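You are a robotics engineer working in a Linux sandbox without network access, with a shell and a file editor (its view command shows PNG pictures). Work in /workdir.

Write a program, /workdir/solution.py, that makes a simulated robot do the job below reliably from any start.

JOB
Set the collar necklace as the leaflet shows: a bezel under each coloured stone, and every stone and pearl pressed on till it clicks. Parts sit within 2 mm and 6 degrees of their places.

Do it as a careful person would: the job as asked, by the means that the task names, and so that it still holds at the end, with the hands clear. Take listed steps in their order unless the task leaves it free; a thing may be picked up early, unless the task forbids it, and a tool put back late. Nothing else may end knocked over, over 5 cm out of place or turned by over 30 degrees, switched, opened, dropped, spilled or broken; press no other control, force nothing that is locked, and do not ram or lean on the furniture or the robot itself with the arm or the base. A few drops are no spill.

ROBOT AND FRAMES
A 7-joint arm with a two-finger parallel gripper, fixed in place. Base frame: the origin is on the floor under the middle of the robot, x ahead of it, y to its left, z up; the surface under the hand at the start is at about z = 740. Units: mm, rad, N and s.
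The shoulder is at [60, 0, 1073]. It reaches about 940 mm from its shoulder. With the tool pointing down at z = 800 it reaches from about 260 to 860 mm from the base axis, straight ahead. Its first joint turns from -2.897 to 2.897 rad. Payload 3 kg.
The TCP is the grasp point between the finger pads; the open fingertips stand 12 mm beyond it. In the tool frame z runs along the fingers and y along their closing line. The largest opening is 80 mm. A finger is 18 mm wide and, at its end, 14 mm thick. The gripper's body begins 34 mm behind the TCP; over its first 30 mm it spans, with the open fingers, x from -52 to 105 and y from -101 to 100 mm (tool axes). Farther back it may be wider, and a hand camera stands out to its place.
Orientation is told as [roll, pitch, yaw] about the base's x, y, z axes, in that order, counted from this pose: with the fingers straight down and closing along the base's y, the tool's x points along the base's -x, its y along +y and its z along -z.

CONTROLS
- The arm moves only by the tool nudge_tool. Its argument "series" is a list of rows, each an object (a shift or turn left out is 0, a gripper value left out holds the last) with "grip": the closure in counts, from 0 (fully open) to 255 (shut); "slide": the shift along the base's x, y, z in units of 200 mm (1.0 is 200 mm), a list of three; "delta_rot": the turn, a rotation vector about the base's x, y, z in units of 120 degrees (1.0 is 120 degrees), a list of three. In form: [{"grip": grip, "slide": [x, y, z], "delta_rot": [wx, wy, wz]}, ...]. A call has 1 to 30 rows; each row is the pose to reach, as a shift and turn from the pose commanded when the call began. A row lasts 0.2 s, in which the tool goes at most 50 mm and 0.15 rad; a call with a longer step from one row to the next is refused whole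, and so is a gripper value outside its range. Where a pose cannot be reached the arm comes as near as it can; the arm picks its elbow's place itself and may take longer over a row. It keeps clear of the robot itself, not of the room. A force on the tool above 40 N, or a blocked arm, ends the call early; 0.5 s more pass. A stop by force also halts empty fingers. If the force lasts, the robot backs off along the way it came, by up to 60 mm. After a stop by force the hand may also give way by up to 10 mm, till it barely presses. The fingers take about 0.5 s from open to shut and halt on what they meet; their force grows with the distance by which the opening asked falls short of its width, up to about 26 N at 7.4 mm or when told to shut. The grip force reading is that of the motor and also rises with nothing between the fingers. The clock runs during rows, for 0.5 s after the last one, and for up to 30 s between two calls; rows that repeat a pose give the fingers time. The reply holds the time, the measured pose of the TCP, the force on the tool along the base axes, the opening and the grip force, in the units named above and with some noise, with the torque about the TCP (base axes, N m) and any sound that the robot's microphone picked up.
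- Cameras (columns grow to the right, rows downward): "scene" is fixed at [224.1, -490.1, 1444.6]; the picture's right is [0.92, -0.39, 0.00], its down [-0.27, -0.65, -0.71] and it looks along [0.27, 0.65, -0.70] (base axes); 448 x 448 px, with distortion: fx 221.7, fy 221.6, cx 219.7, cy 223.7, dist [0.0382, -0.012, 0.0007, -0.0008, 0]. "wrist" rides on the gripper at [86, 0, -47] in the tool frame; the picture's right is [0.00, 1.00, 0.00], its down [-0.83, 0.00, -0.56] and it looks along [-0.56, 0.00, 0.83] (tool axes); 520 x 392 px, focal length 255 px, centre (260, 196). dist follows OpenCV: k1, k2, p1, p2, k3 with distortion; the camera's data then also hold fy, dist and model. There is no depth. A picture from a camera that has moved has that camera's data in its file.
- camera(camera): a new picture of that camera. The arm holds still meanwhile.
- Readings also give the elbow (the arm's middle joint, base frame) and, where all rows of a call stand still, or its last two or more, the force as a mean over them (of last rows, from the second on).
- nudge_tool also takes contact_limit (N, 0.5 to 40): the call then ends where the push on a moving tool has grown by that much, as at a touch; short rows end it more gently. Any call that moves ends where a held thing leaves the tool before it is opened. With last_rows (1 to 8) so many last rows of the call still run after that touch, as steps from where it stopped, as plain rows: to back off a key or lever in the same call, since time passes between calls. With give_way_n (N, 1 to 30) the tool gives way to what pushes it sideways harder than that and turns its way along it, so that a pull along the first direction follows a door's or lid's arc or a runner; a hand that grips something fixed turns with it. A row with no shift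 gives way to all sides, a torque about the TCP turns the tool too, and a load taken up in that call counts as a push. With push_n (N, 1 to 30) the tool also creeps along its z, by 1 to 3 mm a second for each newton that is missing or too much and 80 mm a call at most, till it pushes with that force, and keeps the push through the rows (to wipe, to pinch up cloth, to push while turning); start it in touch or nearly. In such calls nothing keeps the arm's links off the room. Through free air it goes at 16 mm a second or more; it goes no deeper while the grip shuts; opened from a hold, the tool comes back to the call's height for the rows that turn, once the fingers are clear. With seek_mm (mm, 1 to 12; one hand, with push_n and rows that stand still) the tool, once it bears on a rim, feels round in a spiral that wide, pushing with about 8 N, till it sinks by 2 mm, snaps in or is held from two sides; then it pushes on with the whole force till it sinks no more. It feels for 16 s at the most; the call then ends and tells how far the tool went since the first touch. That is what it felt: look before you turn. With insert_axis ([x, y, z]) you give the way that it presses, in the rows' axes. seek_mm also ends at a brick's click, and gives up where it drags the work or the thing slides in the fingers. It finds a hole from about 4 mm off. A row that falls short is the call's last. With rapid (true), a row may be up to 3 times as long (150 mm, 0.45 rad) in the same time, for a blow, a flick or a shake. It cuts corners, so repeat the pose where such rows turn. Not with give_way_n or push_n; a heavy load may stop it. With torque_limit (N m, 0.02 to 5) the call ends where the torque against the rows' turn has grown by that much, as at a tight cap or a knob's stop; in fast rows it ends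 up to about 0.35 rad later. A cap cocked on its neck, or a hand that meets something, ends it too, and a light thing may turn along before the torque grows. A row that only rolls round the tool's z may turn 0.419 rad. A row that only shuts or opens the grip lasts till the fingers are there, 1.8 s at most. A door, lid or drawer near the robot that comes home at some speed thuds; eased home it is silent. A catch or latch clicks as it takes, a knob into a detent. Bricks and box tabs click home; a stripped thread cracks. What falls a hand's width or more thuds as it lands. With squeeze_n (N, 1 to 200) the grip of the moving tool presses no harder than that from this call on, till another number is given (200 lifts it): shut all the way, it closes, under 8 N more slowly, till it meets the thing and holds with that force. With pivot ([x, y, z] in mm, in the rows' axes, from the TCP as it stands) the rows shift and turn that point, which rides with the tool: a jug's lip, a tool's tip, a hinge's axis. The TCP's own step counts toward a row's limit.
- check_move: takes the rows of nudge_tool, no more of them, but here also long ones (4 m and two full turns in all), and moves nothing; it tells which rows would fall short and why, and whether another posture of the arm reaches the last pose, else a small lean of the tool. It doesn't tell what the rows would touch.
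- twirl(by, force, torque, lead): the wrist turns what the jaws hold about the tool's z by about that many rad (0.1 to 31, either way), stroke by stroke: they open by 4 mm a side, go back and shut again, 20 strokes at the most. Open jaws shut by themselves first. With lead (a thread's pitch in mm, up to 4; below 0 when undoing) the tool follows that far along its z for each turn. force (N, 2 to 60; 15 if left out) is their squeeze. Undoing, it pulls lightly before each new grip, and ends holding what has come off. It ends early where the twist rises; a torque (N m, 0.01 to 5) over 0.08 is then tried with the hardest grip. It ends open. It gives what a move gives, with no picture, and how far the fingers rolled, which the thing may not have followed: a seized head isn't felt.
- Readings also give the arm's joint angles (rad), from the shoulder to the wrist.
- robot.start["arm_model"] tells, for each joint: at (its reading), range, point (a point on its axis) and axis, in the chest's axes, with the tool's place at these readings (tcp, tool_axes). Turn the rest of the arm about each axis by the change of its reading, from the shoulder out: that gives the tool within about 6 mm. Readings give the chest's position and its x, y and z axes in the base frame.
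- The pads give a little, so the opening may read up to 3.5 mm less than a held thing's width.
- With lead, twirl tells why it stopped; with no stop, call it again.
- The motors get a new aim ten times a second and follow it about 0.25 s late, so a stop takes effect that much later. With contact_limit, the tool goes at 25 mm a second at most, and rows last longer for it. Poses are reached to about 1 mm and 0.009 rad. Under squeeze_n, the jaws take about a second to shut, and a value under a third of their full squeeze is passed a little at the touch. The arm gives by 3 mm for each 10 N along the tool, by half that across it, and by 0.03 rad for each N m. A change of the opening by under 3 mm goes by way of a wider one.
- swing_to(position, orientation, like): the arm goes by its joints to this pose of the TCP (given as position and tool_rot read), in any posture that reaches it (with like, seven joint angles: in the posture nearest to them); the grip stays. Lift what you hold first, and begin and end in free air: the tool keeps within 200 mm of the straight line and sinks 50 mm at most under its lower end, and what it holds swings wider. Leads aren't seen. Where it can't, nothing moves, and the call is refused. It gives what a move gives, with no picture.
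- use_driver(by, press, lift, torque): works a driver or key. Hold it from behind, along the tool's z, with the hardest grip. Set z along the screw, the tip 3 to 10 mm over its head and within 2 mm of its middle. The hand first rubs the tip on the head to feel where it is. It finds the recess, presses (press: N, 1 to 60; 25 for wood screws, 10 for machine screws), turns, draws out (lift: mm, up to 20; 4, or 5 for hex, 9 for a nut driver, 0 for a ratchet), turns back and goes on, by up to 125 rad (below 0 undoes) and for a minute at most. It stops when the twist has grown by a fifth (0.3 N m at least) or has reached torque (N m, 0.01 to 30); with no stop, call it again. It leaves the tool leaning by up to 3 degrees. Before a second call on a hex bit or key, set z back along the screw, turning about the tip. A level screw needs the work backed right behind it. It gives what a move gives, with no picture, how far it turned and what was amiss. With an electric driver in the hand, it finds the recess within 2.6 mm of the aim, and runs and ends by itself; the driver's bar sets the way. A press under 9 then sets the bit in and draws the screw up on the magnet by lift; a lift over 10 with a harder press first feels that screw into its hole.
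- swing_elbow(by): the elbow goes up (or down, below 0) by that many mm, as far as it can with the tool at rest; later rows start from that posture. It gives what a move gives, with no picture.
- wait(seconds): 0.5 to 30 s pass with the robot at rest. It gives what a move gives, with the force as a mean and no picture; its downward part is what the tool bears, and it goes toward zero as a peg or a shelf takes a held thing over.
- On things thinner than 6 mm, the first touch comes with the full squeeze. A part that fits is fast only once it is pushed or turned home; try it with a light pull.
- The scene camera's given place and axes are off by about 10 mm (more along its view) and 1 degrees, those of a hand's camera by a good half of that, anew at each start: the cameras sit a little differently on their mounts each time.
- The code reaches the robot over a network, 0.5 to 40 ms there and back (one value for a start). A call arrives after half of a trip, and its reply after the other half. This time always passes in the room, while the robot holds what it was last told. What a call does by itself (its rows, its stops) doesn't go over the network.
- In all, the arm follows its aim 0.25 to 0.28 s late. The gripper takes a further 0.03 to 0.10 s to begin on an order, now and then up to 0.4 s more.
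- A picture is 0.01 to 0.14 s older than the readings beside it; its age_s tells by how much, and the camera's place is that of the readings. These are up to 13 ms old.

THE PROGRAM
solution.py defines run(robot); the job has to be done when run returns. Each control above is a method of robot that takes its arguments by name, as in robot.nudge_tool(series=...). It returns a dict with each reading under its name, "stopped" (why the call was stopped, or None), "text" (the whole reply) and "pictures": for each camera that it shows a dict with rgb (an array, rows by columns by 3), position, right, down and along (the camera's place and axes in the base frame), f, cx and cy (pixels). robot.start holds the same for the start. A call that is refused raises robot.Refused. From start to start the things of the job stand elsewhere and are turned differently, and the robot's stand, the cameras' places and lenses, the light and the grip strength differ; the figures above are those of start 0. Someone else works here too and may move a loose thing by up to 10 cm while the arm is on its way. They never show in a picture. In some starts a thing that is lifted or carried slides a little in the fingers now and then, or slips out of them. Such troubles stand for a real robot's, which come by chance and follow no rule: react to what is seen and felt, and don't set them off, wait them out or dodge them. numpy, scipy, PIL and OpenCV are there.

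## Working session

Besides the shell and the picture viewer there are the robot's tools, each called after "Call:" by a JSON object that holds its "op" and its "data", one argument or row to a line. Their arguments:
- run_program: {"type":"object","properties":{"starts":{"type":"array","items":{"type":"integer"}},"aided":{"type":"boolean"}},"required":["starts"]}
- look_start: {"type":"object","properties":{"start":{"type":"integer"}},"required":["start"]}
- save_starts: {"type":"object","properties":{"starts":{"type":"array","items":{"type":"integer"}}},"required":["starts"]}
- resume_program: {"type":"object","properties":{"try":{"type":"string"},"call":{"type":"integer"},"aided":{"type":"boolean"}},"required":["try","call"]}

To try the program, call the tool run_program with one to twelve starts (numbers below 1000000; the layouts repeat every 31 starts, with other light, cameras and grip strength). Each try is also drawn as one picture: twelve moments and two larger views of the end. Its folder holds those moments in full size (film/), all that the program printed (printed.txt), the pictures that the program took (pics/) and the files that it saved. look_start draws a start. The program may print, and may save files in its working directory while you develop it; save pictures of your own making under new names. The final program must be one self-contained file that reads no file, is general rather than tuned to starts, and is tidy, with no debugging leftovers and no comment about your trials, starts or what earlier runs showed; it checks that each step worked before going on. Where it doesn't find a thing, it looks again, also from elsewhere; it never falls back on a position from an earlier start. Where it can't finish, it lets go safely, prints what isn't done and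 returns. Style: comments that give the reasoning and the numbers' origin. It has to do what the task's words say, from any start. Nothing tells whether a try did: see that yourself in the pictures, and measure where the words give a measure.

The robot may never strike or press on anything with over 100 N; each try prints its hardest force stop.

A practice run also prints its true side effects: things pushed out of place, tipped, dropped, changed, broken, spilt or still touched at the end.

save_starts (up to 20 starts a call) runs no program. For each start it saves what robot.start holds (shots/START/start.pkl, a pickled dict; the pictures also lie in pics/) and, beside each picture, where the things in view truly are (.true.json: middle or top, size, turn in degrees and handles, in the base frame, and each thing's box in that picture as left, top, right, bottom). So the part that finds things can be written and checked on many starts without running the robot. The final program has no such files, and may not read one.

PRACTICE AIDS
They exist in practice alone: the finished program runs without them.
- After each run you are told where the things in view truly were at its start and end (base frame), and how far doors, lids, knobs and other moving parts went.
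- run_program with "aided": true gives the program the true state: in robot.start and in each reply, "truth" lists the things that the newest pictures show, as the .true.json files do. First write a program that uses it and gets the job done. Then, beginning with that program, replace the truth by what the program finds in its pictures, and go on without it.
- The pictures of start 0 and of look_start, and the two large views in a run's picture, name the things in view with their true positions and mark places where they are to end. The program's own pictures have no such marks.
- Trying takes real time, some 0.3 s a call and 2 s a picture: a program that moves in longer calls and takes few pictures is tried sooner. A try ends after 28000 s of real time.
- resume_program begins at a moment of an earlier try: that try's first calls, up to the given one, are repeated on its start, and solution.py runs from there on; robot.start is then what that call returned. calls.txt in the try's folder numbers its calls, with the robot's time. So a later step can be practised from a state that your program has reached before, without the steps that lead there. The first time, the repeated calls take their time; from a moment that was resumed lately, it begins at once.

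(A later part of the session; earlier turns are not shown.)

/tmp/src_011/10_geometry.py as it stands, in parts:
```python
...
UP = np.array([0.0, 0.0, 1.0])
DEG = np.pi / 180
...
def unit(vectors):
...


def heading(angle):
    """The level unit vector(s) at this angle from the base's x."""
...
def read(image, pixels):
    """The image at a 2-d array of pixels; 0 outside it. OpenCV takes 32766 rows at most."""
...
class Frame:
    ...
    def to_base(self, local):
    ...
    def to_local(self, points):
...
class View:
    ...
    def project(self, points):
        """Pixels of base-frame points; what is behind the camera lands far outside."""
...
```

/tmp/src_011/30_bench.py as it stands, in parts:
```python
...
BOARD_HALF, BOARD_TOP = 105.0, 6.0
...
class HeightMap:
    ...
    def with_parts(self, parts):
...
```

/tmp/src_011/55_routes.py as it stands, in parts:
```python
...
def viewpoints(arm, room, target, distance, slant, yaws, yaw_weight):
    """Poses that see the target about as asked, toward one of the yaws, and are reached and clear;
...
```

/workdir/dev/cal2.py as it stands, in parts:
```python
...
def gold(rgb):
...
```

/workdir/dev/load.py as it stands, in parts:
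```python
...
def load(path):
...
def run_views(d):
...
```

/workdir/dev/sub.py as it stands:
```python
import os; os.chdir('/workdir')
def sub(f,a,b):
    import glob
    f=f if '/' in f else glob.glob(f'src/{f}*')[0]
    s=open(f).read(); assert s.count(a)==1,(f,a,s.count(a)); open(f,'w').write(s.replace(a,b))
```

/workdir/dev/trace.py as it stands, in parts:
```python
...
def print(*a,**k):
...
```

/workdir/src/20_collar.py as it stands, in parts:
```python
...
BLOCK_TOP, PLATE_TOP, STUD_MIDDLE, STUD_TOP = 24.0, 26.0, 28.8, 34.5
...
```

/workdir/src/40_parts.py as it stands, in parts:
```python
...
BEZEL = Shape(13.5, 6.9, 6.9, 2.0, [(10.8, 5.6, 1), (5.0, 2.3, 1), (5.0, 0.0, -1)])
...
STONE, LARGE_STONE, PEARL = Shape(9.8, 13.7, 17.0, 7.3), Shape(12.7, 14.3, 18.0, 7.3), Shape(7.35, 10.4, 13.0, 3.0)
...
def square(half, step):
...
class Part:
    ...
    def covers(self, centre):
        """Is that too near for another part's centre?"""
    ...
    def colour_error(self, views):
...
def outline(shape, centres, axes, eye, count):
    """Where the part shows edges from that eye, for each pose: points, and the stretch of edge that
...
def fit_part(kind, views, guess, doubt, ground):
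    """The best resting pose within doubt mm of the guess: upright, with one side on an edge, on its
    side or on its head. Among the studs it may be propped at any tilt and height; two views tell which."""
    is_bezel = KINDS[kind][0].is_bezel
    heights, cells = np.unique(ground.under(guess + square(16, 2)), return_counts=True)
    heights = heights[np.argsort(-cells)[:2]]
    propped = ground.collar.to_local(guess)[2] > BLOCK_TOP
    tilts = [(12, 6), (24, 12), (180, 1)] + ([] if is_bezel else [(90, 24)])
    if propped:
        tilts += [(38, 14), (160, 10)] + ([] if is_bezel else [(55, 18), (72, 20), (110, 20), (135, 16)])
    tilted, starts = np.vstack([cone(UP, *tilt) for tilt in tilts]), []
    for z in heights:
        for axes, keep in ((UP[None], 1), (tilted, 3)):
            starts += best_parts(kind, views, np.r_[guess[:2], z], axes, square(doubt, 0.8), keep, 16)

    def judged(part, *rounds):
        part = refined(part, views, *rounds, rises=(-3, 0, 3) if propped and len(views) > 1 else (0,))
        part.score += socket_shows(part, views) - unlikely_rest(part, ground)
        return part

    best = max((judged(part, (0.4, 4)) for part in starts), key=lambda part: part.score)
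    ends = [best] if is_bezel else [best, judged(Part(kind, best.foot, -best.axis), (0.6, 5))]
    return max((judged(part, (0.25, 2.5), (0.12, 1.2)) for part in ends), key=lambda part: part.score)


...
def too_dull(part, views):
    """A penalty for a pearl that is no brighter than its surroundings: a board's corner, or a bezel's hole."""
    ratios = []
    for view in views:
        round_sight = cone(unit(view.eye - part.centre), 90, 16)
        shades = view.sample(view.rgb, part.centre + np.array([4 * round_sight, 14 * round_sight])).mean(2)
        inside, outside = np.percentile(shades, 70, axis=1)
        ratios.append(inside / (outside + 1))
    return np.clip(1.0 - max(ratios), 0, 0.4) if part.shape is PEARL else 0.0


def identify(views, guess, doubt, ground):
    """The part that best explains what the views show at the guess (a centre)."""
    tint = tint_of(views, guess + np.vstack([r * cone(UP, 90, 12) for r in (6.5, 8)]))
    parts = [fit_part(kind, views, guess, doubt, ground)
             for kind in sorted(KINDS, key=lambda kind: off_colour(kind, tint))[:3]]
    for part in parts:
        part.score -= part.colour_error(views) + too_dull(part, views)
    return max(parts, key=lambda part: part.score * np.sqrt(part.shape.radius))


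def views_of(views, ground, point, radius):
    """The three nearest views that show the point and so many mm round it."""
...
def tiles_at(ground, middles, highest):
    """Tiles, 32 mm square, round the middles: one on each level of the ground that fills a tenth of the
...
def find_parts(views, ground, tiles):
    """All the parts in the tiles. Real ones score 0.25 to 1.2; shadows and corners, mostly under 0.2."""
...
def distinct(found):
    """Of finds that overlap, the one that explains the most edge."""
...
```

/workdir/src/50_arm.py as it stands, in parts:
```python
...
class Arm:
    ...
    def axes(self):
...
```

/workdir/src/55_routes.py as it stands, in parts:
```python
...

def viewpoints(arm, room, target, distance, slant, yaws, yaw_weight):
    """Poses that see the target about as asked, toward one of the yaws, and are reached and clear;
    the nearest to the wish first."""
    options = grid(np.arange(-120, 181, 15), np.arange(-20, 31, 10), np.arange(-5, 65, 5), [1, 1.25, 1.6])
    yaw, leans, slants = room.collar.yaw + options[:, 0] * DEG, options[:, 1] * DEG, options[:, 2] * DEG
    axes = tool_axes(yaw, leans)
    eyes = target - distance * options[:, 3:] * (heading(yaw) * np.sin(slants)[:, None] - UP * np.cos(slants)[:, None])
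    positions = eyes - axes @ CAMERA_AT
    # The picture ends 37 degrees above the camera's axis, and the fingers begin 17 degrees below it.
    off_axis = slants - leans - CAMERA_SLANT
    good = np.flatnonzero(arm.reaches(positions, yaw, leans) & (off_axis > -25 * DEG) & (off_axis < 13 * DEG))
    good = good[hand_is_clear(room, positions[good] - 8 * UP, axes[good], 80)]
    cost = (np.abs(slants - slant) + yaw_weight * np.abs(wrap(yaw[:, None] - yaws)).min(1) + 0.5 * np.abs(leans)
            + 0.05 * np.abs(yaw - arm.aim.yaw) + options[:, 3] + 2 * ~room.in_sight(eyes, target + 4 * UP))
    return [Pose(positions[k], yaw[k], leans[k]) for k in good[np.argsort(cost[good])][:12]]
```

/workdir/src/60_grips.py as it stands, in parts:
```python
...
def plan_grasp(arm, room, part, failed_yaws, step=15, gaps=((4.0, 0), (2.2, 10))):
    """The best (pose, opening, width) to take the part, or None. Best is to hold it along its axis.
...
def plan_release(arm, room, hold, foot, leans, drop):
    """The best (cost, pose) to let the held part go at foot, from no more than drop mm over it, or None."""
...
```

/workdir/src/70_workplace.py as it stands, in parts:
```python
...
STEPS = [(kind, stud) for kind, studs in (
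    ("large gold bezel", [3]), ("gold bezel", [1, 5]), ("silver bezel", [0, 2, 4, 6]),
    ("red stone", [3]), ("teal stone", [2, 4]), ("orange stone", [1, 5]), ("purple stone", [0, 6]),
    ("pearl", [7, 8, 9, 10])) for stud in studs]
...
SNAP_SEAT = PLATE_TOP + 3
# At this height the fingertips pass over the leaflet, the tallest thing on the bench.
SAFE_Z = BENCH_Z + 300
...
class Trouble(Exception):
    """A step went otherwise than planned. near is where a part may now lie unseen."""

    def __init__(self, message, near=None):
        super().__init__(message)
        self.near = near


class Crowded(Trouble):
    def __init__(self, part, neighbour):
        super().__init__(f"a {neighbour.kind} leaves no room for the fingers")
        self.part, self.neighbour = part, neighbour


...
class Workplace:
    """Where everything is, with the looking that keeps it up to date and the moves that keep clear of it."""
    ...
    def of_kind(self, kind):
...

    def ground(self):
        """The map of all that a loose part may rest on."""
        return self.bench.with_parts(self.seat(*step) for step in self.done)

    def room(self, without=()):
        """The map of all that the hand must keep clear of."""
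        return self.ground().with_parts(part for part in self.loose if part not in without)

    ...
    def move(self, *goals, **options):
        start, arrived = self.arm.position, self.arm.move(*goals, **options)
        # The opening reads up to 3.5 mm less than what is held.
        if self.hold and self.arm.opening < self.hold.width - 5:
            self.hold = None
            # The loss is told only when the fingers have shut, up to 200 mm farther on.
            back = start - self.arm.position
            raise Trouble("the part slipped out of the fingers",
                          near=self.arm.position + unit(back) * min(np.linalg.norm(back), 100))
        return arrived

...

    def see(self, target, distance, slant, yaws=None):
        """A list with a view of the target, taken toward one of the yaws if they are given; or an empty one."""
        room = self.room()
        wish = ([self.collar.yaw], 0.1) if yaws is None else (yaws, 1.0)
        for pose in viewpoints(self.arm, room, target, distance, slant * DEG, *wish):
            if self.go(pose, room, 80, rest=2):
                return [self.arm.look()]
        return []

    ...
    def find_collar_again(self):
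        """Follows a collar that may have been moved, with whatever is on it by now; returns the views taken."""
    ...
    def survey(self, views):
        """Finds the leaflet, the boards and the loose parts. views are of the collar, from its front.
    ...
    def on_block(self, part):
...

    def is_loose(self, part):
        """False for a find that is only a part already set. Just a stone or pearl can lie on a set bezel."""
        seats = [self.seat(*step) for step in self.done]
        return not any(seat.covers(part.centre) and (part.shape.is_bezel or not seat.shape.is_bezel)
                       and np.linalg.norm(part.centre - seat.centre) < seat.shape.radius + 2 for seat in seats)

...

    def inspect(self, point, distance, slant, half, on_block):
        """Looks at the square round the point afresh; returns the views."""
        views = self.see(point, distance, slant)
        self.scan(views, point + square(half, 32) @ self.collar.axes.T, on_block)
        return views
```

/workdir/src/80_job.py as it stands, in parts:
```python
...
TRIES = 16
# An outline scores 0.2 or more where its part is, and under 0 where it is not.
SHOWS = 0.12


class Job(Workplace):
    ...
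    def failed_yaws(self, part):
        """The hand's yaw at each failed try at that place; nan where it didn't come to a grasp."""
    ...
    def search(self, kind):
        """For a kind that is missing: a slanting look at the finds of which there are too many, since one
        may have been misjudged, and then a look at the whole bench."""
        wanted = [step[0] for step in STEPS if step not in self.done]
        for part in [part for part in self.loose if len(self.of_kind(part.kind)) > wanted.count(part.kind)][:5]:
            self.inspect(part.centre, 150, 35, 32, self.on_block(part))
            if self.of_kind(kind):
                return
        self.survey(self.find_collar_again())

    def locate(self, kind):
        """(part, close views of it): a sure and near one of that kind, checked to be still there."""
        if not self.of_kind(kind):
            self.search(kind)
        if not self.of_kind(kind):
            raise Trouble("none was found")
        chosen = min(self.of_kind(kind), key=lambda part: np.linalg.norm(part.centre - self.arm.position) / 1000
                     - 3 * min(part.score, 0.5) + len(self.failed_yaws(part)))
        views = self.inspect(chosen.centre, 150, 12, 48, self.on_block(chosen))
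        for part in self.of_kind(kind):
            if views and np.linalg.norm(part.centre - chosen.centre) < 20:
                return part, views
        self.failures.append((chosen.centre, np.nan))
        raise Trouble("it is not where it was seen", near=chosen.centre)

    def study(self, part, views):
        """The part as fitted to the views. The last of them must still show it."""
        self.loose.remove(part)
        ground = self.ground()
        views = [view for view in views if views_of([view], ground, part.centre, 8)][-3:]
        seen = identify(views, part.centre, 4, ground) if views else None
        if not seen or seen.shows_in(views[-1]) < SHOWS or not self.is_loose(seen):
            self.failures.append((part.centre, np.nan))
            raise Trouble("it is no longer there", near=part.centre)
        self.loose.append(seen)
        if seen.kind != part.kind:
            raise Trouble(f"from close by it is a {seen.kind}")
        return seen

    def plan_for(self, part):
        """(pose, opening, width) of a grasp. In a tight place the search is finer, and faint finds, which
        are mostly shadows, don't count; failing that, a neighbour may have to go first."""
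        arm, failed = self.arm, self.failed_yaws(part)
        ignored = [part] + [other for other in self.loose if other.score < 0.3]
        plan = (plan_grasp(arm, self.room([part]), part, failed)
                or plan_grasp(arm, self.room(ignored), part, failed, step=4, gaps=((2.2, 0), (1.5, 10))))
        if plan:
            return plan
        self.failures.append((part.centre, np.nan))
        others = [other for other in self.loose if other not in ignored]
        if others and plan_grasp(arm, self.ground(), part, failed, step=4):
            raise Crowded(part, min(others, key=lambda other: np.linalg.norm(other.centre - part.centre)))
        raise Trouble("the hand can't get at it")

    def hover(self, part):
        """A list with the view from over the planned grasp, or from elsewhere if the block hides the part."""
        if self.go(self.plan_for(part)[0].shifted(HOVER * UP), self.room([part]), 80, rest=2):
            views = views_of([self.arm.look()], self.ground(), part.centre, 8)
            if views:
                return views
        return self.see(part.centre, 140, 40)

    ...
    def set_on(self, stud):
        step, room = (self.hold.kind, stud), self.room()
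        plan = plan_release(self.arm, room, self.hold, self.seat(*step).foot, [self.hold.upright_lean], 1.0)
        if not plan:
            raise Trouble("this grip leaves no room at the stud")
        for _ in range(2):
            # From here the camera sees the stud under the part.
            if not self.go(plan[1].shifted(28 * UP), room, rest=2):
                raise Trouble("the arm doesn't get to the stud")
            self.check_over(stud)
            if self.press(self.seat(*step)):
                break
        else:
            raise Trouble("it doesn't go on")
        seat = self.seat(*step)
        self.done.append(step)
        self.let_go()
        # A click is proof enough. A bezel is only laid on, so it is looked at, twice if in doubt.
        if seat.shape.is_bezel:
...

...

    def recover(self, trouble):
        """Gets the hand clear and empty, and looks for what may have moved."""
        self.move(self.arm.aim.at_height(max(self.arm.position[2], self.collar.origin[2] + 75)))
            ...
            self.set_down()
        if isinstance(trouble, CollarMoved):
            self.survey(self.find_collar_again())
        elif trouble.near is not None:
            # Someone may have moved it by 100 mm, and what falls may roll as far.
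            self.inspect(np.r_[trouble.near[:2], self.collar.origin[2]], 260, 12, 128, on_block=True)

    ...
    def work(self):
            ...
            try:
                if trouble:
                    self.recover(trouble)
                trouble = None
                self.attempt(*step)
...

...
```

View /workdir/view/a.png

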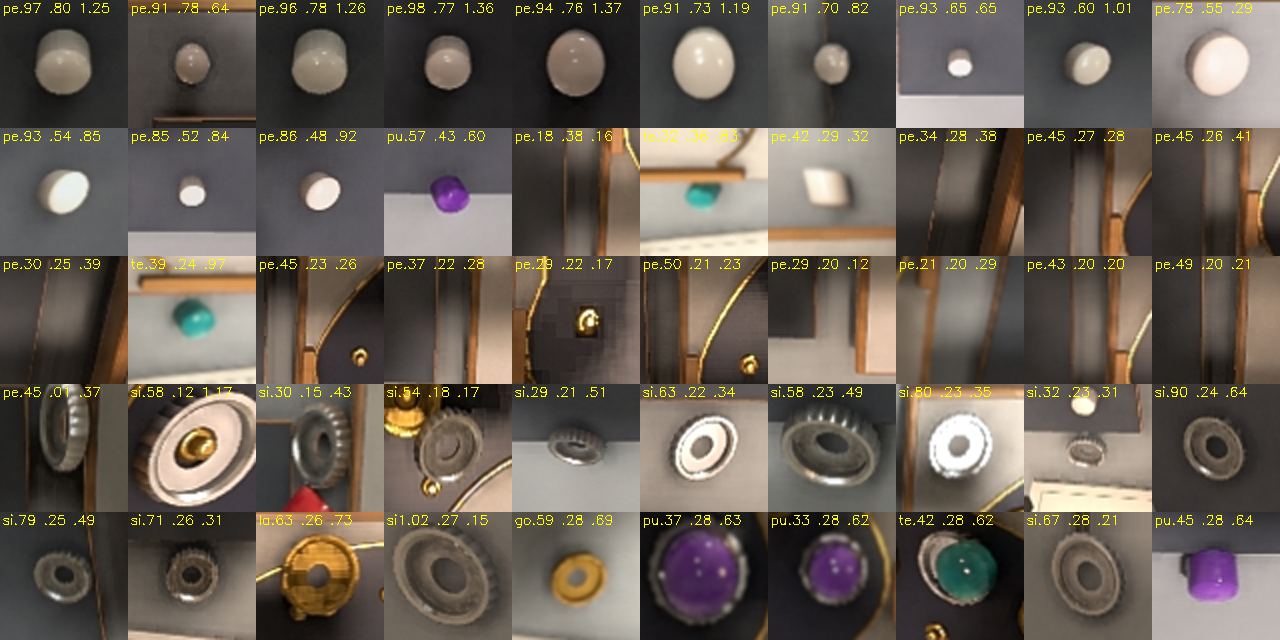

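```bash
cd /workdir; cat > /tmp/e.py <<'EOF'
exec(open('/workdir/dev/sub.py').read())
sub('40','''def identify(views''','''def lopsided(part, views):
    """A penalty for a pearl with no edge in one quarter of its outline: the straight edges and corners
    of the block make up the rest of so small an outline too easily."""
    weakest = []
    for view in views:
        points, runs = (a[0] for a in outline(part.shape, part.centre[None], part.axis[None], view.eye, 48))
        pixels = view.project(points)
        x, y = (view.project(points + runs * 0.1) - pixels).T
        length, edges = np.hypot(x, y) + 1e-9, read(view.edges, pixels[None])[0]
        found = (edges[:, 0] * (y * y - x * x) - edges[:, 1] * 2 * x * y) / length
        quarters = heading(np.arange(0, 360, 15) * DEG)[:, :2] @ unit(pixels - view.project(part.centre)).T > 0.707
        weakest.append((quarters @ found / (quarters @ length + 1e-9)).min())
    return 2 * max(0.28 - max(weakest), 0)


def identify(views''')
sub('40','''np.clip(1.0 - max(ratios), 0, 0.4) if part.shape is PEARL else 0.0''','''np.clip(1.0 - max(ratios), 0, 0.4)''')
sub('40','''        part.score -= part.colour_error(views) + too_dull(part, views)''','''        part.score -= part.colour_error(views)
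        if part.shape is PEARL:
            part.score -= too_dull(part, views) + lopsided(part, views)''')
sub('40','''Among the studs it may be propped at any tilt and height; two views tell which."""''','''On or against the block it may be propped at any tilt and height; two views
    tell which."""''')
sub('40','''    heights = heights[np.argsort(-cells)[:2]]
    propped = ground.collar.to_local(guess)[2] > BLOCK_TOP
''','''    propped = heights.max() > ground.collar.origin[2] + BLOCK_TOP - 1
''')
sub('40','''        tilts += [(38, 14), (160, 10)] + ([] if is_bezel else [(55, 18), (72, 20), (110, 20), (135, 16)])''','''        tilts += [(38, 14), (53, 18), (68, 20), (82, 22), (112, 20), (135, 16), (160, 10)]''')
sub('40','''    for z in heights:''','''    for z in heights[np.argsort(-cells)[:2]]:''')
sub('55','''def viewpoints(arm, room, target, distance, slant, yaws, yaw_weight):
    """Poses that see the target about as asked, toward one of the yaws, and are reached and clear;
    the nearest to the wish first."""''','''def viewpoints(arm, room, target, half, distance, slant, yaws, yaw_weight):
    """Poses that see the target and `half` mm round it about as asked, toward one of the yaws, and are
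    reached and clear; the nearest to the wish first."""''')
sub('55','''    cost = (np.abs(slants - slant) +''','''    cut_off = np.maximum(np.arctan2(half, distance * options[:, 3]) - off_axis - 37 * DEG, 0)
    cost = (np.abs(slants - slant) + 3 * cut_off +''')
sub('70','''    def see(self, target, distance, slant, yaws=None):''','''    def see(self, target, distance, slant, yaws=None, half=0):''')
sub('70','''room, target, distance, slant * DEG''','''room, target, half, distance, slant * DEG''')
sub('70','''        views = self.see(point, distance, slant)
''','''        views = self.see(point, distance, slant, half=half)
''')
sub('70','''near is where a part may now lie unseen."""

    def __init__(self, message, near=None):''','''near are the places where a part may now lie unseen."""

    def __init__(self, message, *near):''')
sub('70','''            raise Trouble("the part slipped out of the fingers",
                          near=self.arm.position + unit(back) * min(np.linalg.norm(back), 100))''','''            earlier = [self.arm.position + 170 * unit(back)] if np.linalg.norm(back) > 90 else []
            raise Trouble("the part slipped out of the fingers", self.arm.position, *earlier)''')
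sub('70','''    def ground(self):''','''    def wanted(self, kind):
        return sum(step[0] == kind and step not in self.done for step in STEPS)

    def is_likely(self, part):
        """False for a faint find where enough clearer ones of its kind are known."""
        return part.score > 0.5 or sum(other.score > part.score for other in self.of_kind(part.kind)) < self.wanted(part.kind)

    def ground(self):''')
sub('70','''    def room(self, without=()):
        """The map of all that the hand must keep clear of."""
        return self.ground().with_parts(part for part in self.loose if part not in without)''','''    def others(self, part):
        return [other for other in self.loose if other is not part and self.is_likely(other)]

    def room(self, without=None):
        """The map of all that the hand must keep clear of."""
        return self.ground().with_parts(self.others(without))''')
s=open('src/70_workplace.py').read(); a=s.index('    def is_loose'); b=s.index('    def inspect')
s=s[:a]+'''    def is_loose(self, part, view):
        """False for a find that is only a part already set: at its place, or in line with it from the camera.
        A stone or pearl can lie on a set bezel, and so can another bezel that shows clearly beside its middle."""
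        for seat in (self.seat(*step) for step in self.done):
            apart = min(np.linalg.norm(np.cross(seat.centre - part.centre, line))
                        for line in (UP, unit(part.centre - view.eye)))
            can_overlap = seat.shape.is_bezel and (not part.shape.is_bezel or part.score > 0.5 and apart > 5)
            if apart < seat.shape.radius + 3 and not can_overlap:
                return False
        return True

    def scan(self, views, middles, on_block=False):
        """Brings what is known of the tiles round these middles up to date with the views."""
        ground = self.ground()

        def views_on(part):
            return views_of(views, ground, part.centre, 12) if on_block or not self.on_block(part) else []

        def is_stale(old):
            """Found anew, or in view and no longer showing."""
            near = views_on(old)
            return any(new.covers(old.centre) for new in found) or near and max(map(old.shows_in, near)) < SHOWS

        tiles = tiles_at(ground, middles, (PLATE_TOP + BEZEL.height if on_block else BOARD_TOP) + 3)
        found = [part for part in find_parts(views, ground, tiles)
                 if any(self.is_loose(part, view) for view in views_on(part)[:1])]
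        for part in found:
            # Glare can make gold look like silver, but nothing makes silver look like gold.
            if part.kind == "silver bezel" and any(gold.covers(part.centre) for gold in self.of_kind("gold bezel")):
                part.kind = "gold bezel"
        self.loose = distinct(found + [part for part in self.loose if not is_stale(part)])

'''+s[b:]
open('src/70_workplace.py','w').write(s)
sub('80','''# An outline scores 0.2 or more where its part is, and under 0 where it is not.
SHOWS = 0.12
''','')
sub('70','''# At this height the fingertips''','''# An outline scores 0.2 or more where its part is, and under 0 where it is not.
SHOWS = 0.12
# At this height the fingertips''')
sub('80','''        wanted = [step[0] for step in STEPS if step not in self.done]
        for part in [part for part in self.loose if len(self.of_kind(part.kind)) > wanted.count(part.kind)][:5]:
''','''        surplus = [part for part in self.loose if len(self.of_kind(part.kind)) > self.wanted(part.kind)]
        for part in sorted(surplus, key=lambda part: part.score)[:5]:
''')
sub('80','''a sure and near one of that kind, checked to be still there."""''','''a sure and near one of that kind, checked to be still there. One that
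        has fallen on the block comes first, as it may be in the way."""''')
sub('80','''                     - 3 * min(part.score, 0.5) + len(self.failed_yaws(part)))''','''                     - 3 * min(part.score, 0.5) - 0.6 * self.on_block(part) + len(self.failed_yaws(part)))''')
sub('80','''or not self.is_loose(seen):''','''or not self.is_loose(seen, views[-1]):''')
sub('80','''In a tight place the search is finer, and faint finds, which
        are mostly shadows, don't count; failing that, a neighbour may have to go first."""
        arm, failed = self.arm, self.failed_yaws(part)
        ignored = [part] + [other for other in self.loose if other.score < 0.3]
        plan = (plan_grasp(arm, self.room([part]), part, failed)
                or plan_grasp(arm, self.room(ignored), part, failed, step=4, gaps=((2.2, 0), (1.5, 10))))''','''In a tight place the search is finer; failing that, a
        neighbour may have to go first."""
        arm, room, failed = self.arm, self.room(part), self.failed_yaws(part)
        plan = (plan_grasp(arm, room, part, failed)
                or plan_grasp(arm, room, part, failed, step=4, gaps=((2.2, 0), (1.5, 10))))''')
sub('80','''        others = [other for other in self.loose if other not in ignored]
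        if others and plan_grasp(arm, self.ground(), part, failed, step=4):
            raise Crowded(part, min(others, key''','''        if self.others(part) and plan_grasp(arm, self.ground(), part, failed, step=4):
            raise Crowded(min(self.others(part), key''')
sub('70','''    def __init__(self, part, neighbour):''','''    def __init__(self, neighbour):''')
sub('70','''        self.part, self.neighbour = part, neighbour''','''        self.neighbour = neighbour''')
sub('80','self.room([part]), 80','self.room(part), 80')
s=open('src/80_job.py').read().replace('near=',''); open('src/80_job.py','w').write(s)
sub('80','''        step, room = (self.hold.kind, stud), self.room()
        plan = plan_release(self.arm, room, self.hold, self.seat(*step).foot, [self.hold.upright_lean], 1.0)
        if not plan:
            raise Trouble("this grip leaves no room at the stud")''','''        step, room = (self.hold.kind, stud), self.room()
        place = self.seat(*step).foot
        plan = plan_release(self.arm, room, self.hold, place, [self.hold.upright_lean], 1.0)
        if not plan:
            raise Trouble("this grip leaves no room at the stud", place)''')
sub('80','''raise Trouble("it doesn't go on")''','''raise Trouble("it doesn't go on", place)''')
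sub('80','''    def recover(self, trouble):
        """Gets the hand clear and empty, and looks for what may have moved."""''','''    def recover(self, trouble, afresh=False):
        """Gets the hand clear and empty, and looks for what may have moved, or at everything afresh."""''')
sub('80','''        if isinstance(trouble, CollarMoved):
            self.survey(self.find_collar_again())
        elif trouble.near is not None:
            # Someone may have moved it by 100 mm, and what falls may roll as far.
            self.inspect(np.r_[trouble.near[:2], self.collar.origin[2]], 260, 12, 128, on_block=True)''','''        if afresh or isinstance(trouble, CollarMoved):
            self.survey(self.find_collar_again())
            return
        for place in trouble.near:
            # Someone may have moved a part by 100 mm, and what falls may roll as far.
            self.inspect(np.r_[place[:2], self.collar.origin[2]], 250, 12, 112, on_block=True)''')
sub('80','''                    self.recover(trouble)
                trouble = None''','''                    self.recover(trouble, afresh=tries[step] % 5 == 0)
                trouble = None''')
EOF
python3 /tmp/e.py; cat > /tmp/a.py <<'EOF'
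exec(open('/workdir/dev/load.py').read())
for d,n,p,h in (('012_start8',308,[-106.6,-142.1,8.9],48),('012_start8',311,[-106.6,-142.1,0],112),('012_start12',817,[-135.6,-115.6,0],112),('012_start3',189,[-117.4,-53.9,0],112),('012_start14',504,[-48,-30,0],112)):
    V,G,_=run_views(d); W=Workplace(None); W.bench=G; v=V[n]; W.collar,W.done=v.collar,v.done; t0=time.time()
    W.scan([v],v.collar.to_base(p)+square(h,32)@v.collar.axes.T,h>50)
    print(d,n,round(time.time()-t0,1),[(q.kind,v.collar.to_local(q.centre).round().tolist(),round(q.tilt/DEG),round(float(q.score),2)) for q in W.loose])
EOF
python3 /tmp/a.py
```

```text
012_start8 308 1.3 [('silver bezel', [-107.0, -142.0, 14.0], 67, 0.46)]
012_start8 311 10.5 [('teal stone', [8.0, -243.0, 15.0], 2, 0.78), ('silver bezel', [-108.0, -144.0, 14.0], 63, 0.64), ('silver bezel', [-71.0, -128.0, 38.0], 89, 0.28), ('silver bezel', [-137.0, -33.0, 38.0], 80, 0.18)]
012_start12 817 7.9 [('silver bezel', [-32.0, -142.0, 14.0], 88, 0.24)]
012_start3 189 10.9 [('silver bezel', [-107.0, 36.0, 38.0], 46, 0.95), ('teal stone', [-60.0, -176.0, 15.0], 5, 0.67), ('silver bezel', [-14.0, -77.0, 39.0], 55, 0.3), ('silver bezel', [-140.0, 51.0, 40.0], 87, 0.28)]
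012_start14 504 3.2 [('pearl', [-48.0, -84.0, 33.0], 150, 0.96)]
```

```bash
cd /workdir; ls; wc -l src/*.py dev/*; cat dev/build.sh
```

```text
dev
pics
runs
shots
solution.py
src
start0
view
   150 src/10_geometry.py
   137 src/20_collar.py
   164 src/30_bench.py
   319 src/40_parts.py
   137 src/50_arm.py
    54 src/55_routes.py
   148 src/60_grips.py
   239 src/70_workplace.py
   261 src/80_job.py
     1 dev/X0.npy
    47 dev/base.py
    13 dev/boards.py
     4 dev/build.sh
     3 dev/cal.pkl
    29 dev/cal1.py
     3 dev/cal2.pkl
    44 dev/cal2.py
    24 dev/cal3.py
    54 dev/collect.py
     9 dev/err.py
    17 dev/final.py
    19 dev/finds.py
    34 dev/fit1.py
    12 dev/fit2.py
     7 dev/frames.pkl
    30 dev/load.py
    18 dev/mc.py
    15 dev/mont.py
    25 dev/plan.py
    19 dev/plan2.py
    16 dev/recal.py
    34 dev/recal2.py
     3 dev/seg.sh
    26 dev/stress.py
    15 dev/stud.py
     5 dev/sub.py
    24 dev/surv.py
     7 dev/t_coarse.py
     2 dev/tr.sh
    88 dev/trace.py
    22 dev/tune.py
     1 dev/x0.npy
  2279 total
#!/bin/bash
cd /workdir
if [ "$1" = final ]; then cat src/*.py > solution.py; else cat src/*.py dev/trace.py $2 > solution.py; fi
python3 -m py_compile solution.py && rm -rf __pycache__ && wc -l solution.py
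```

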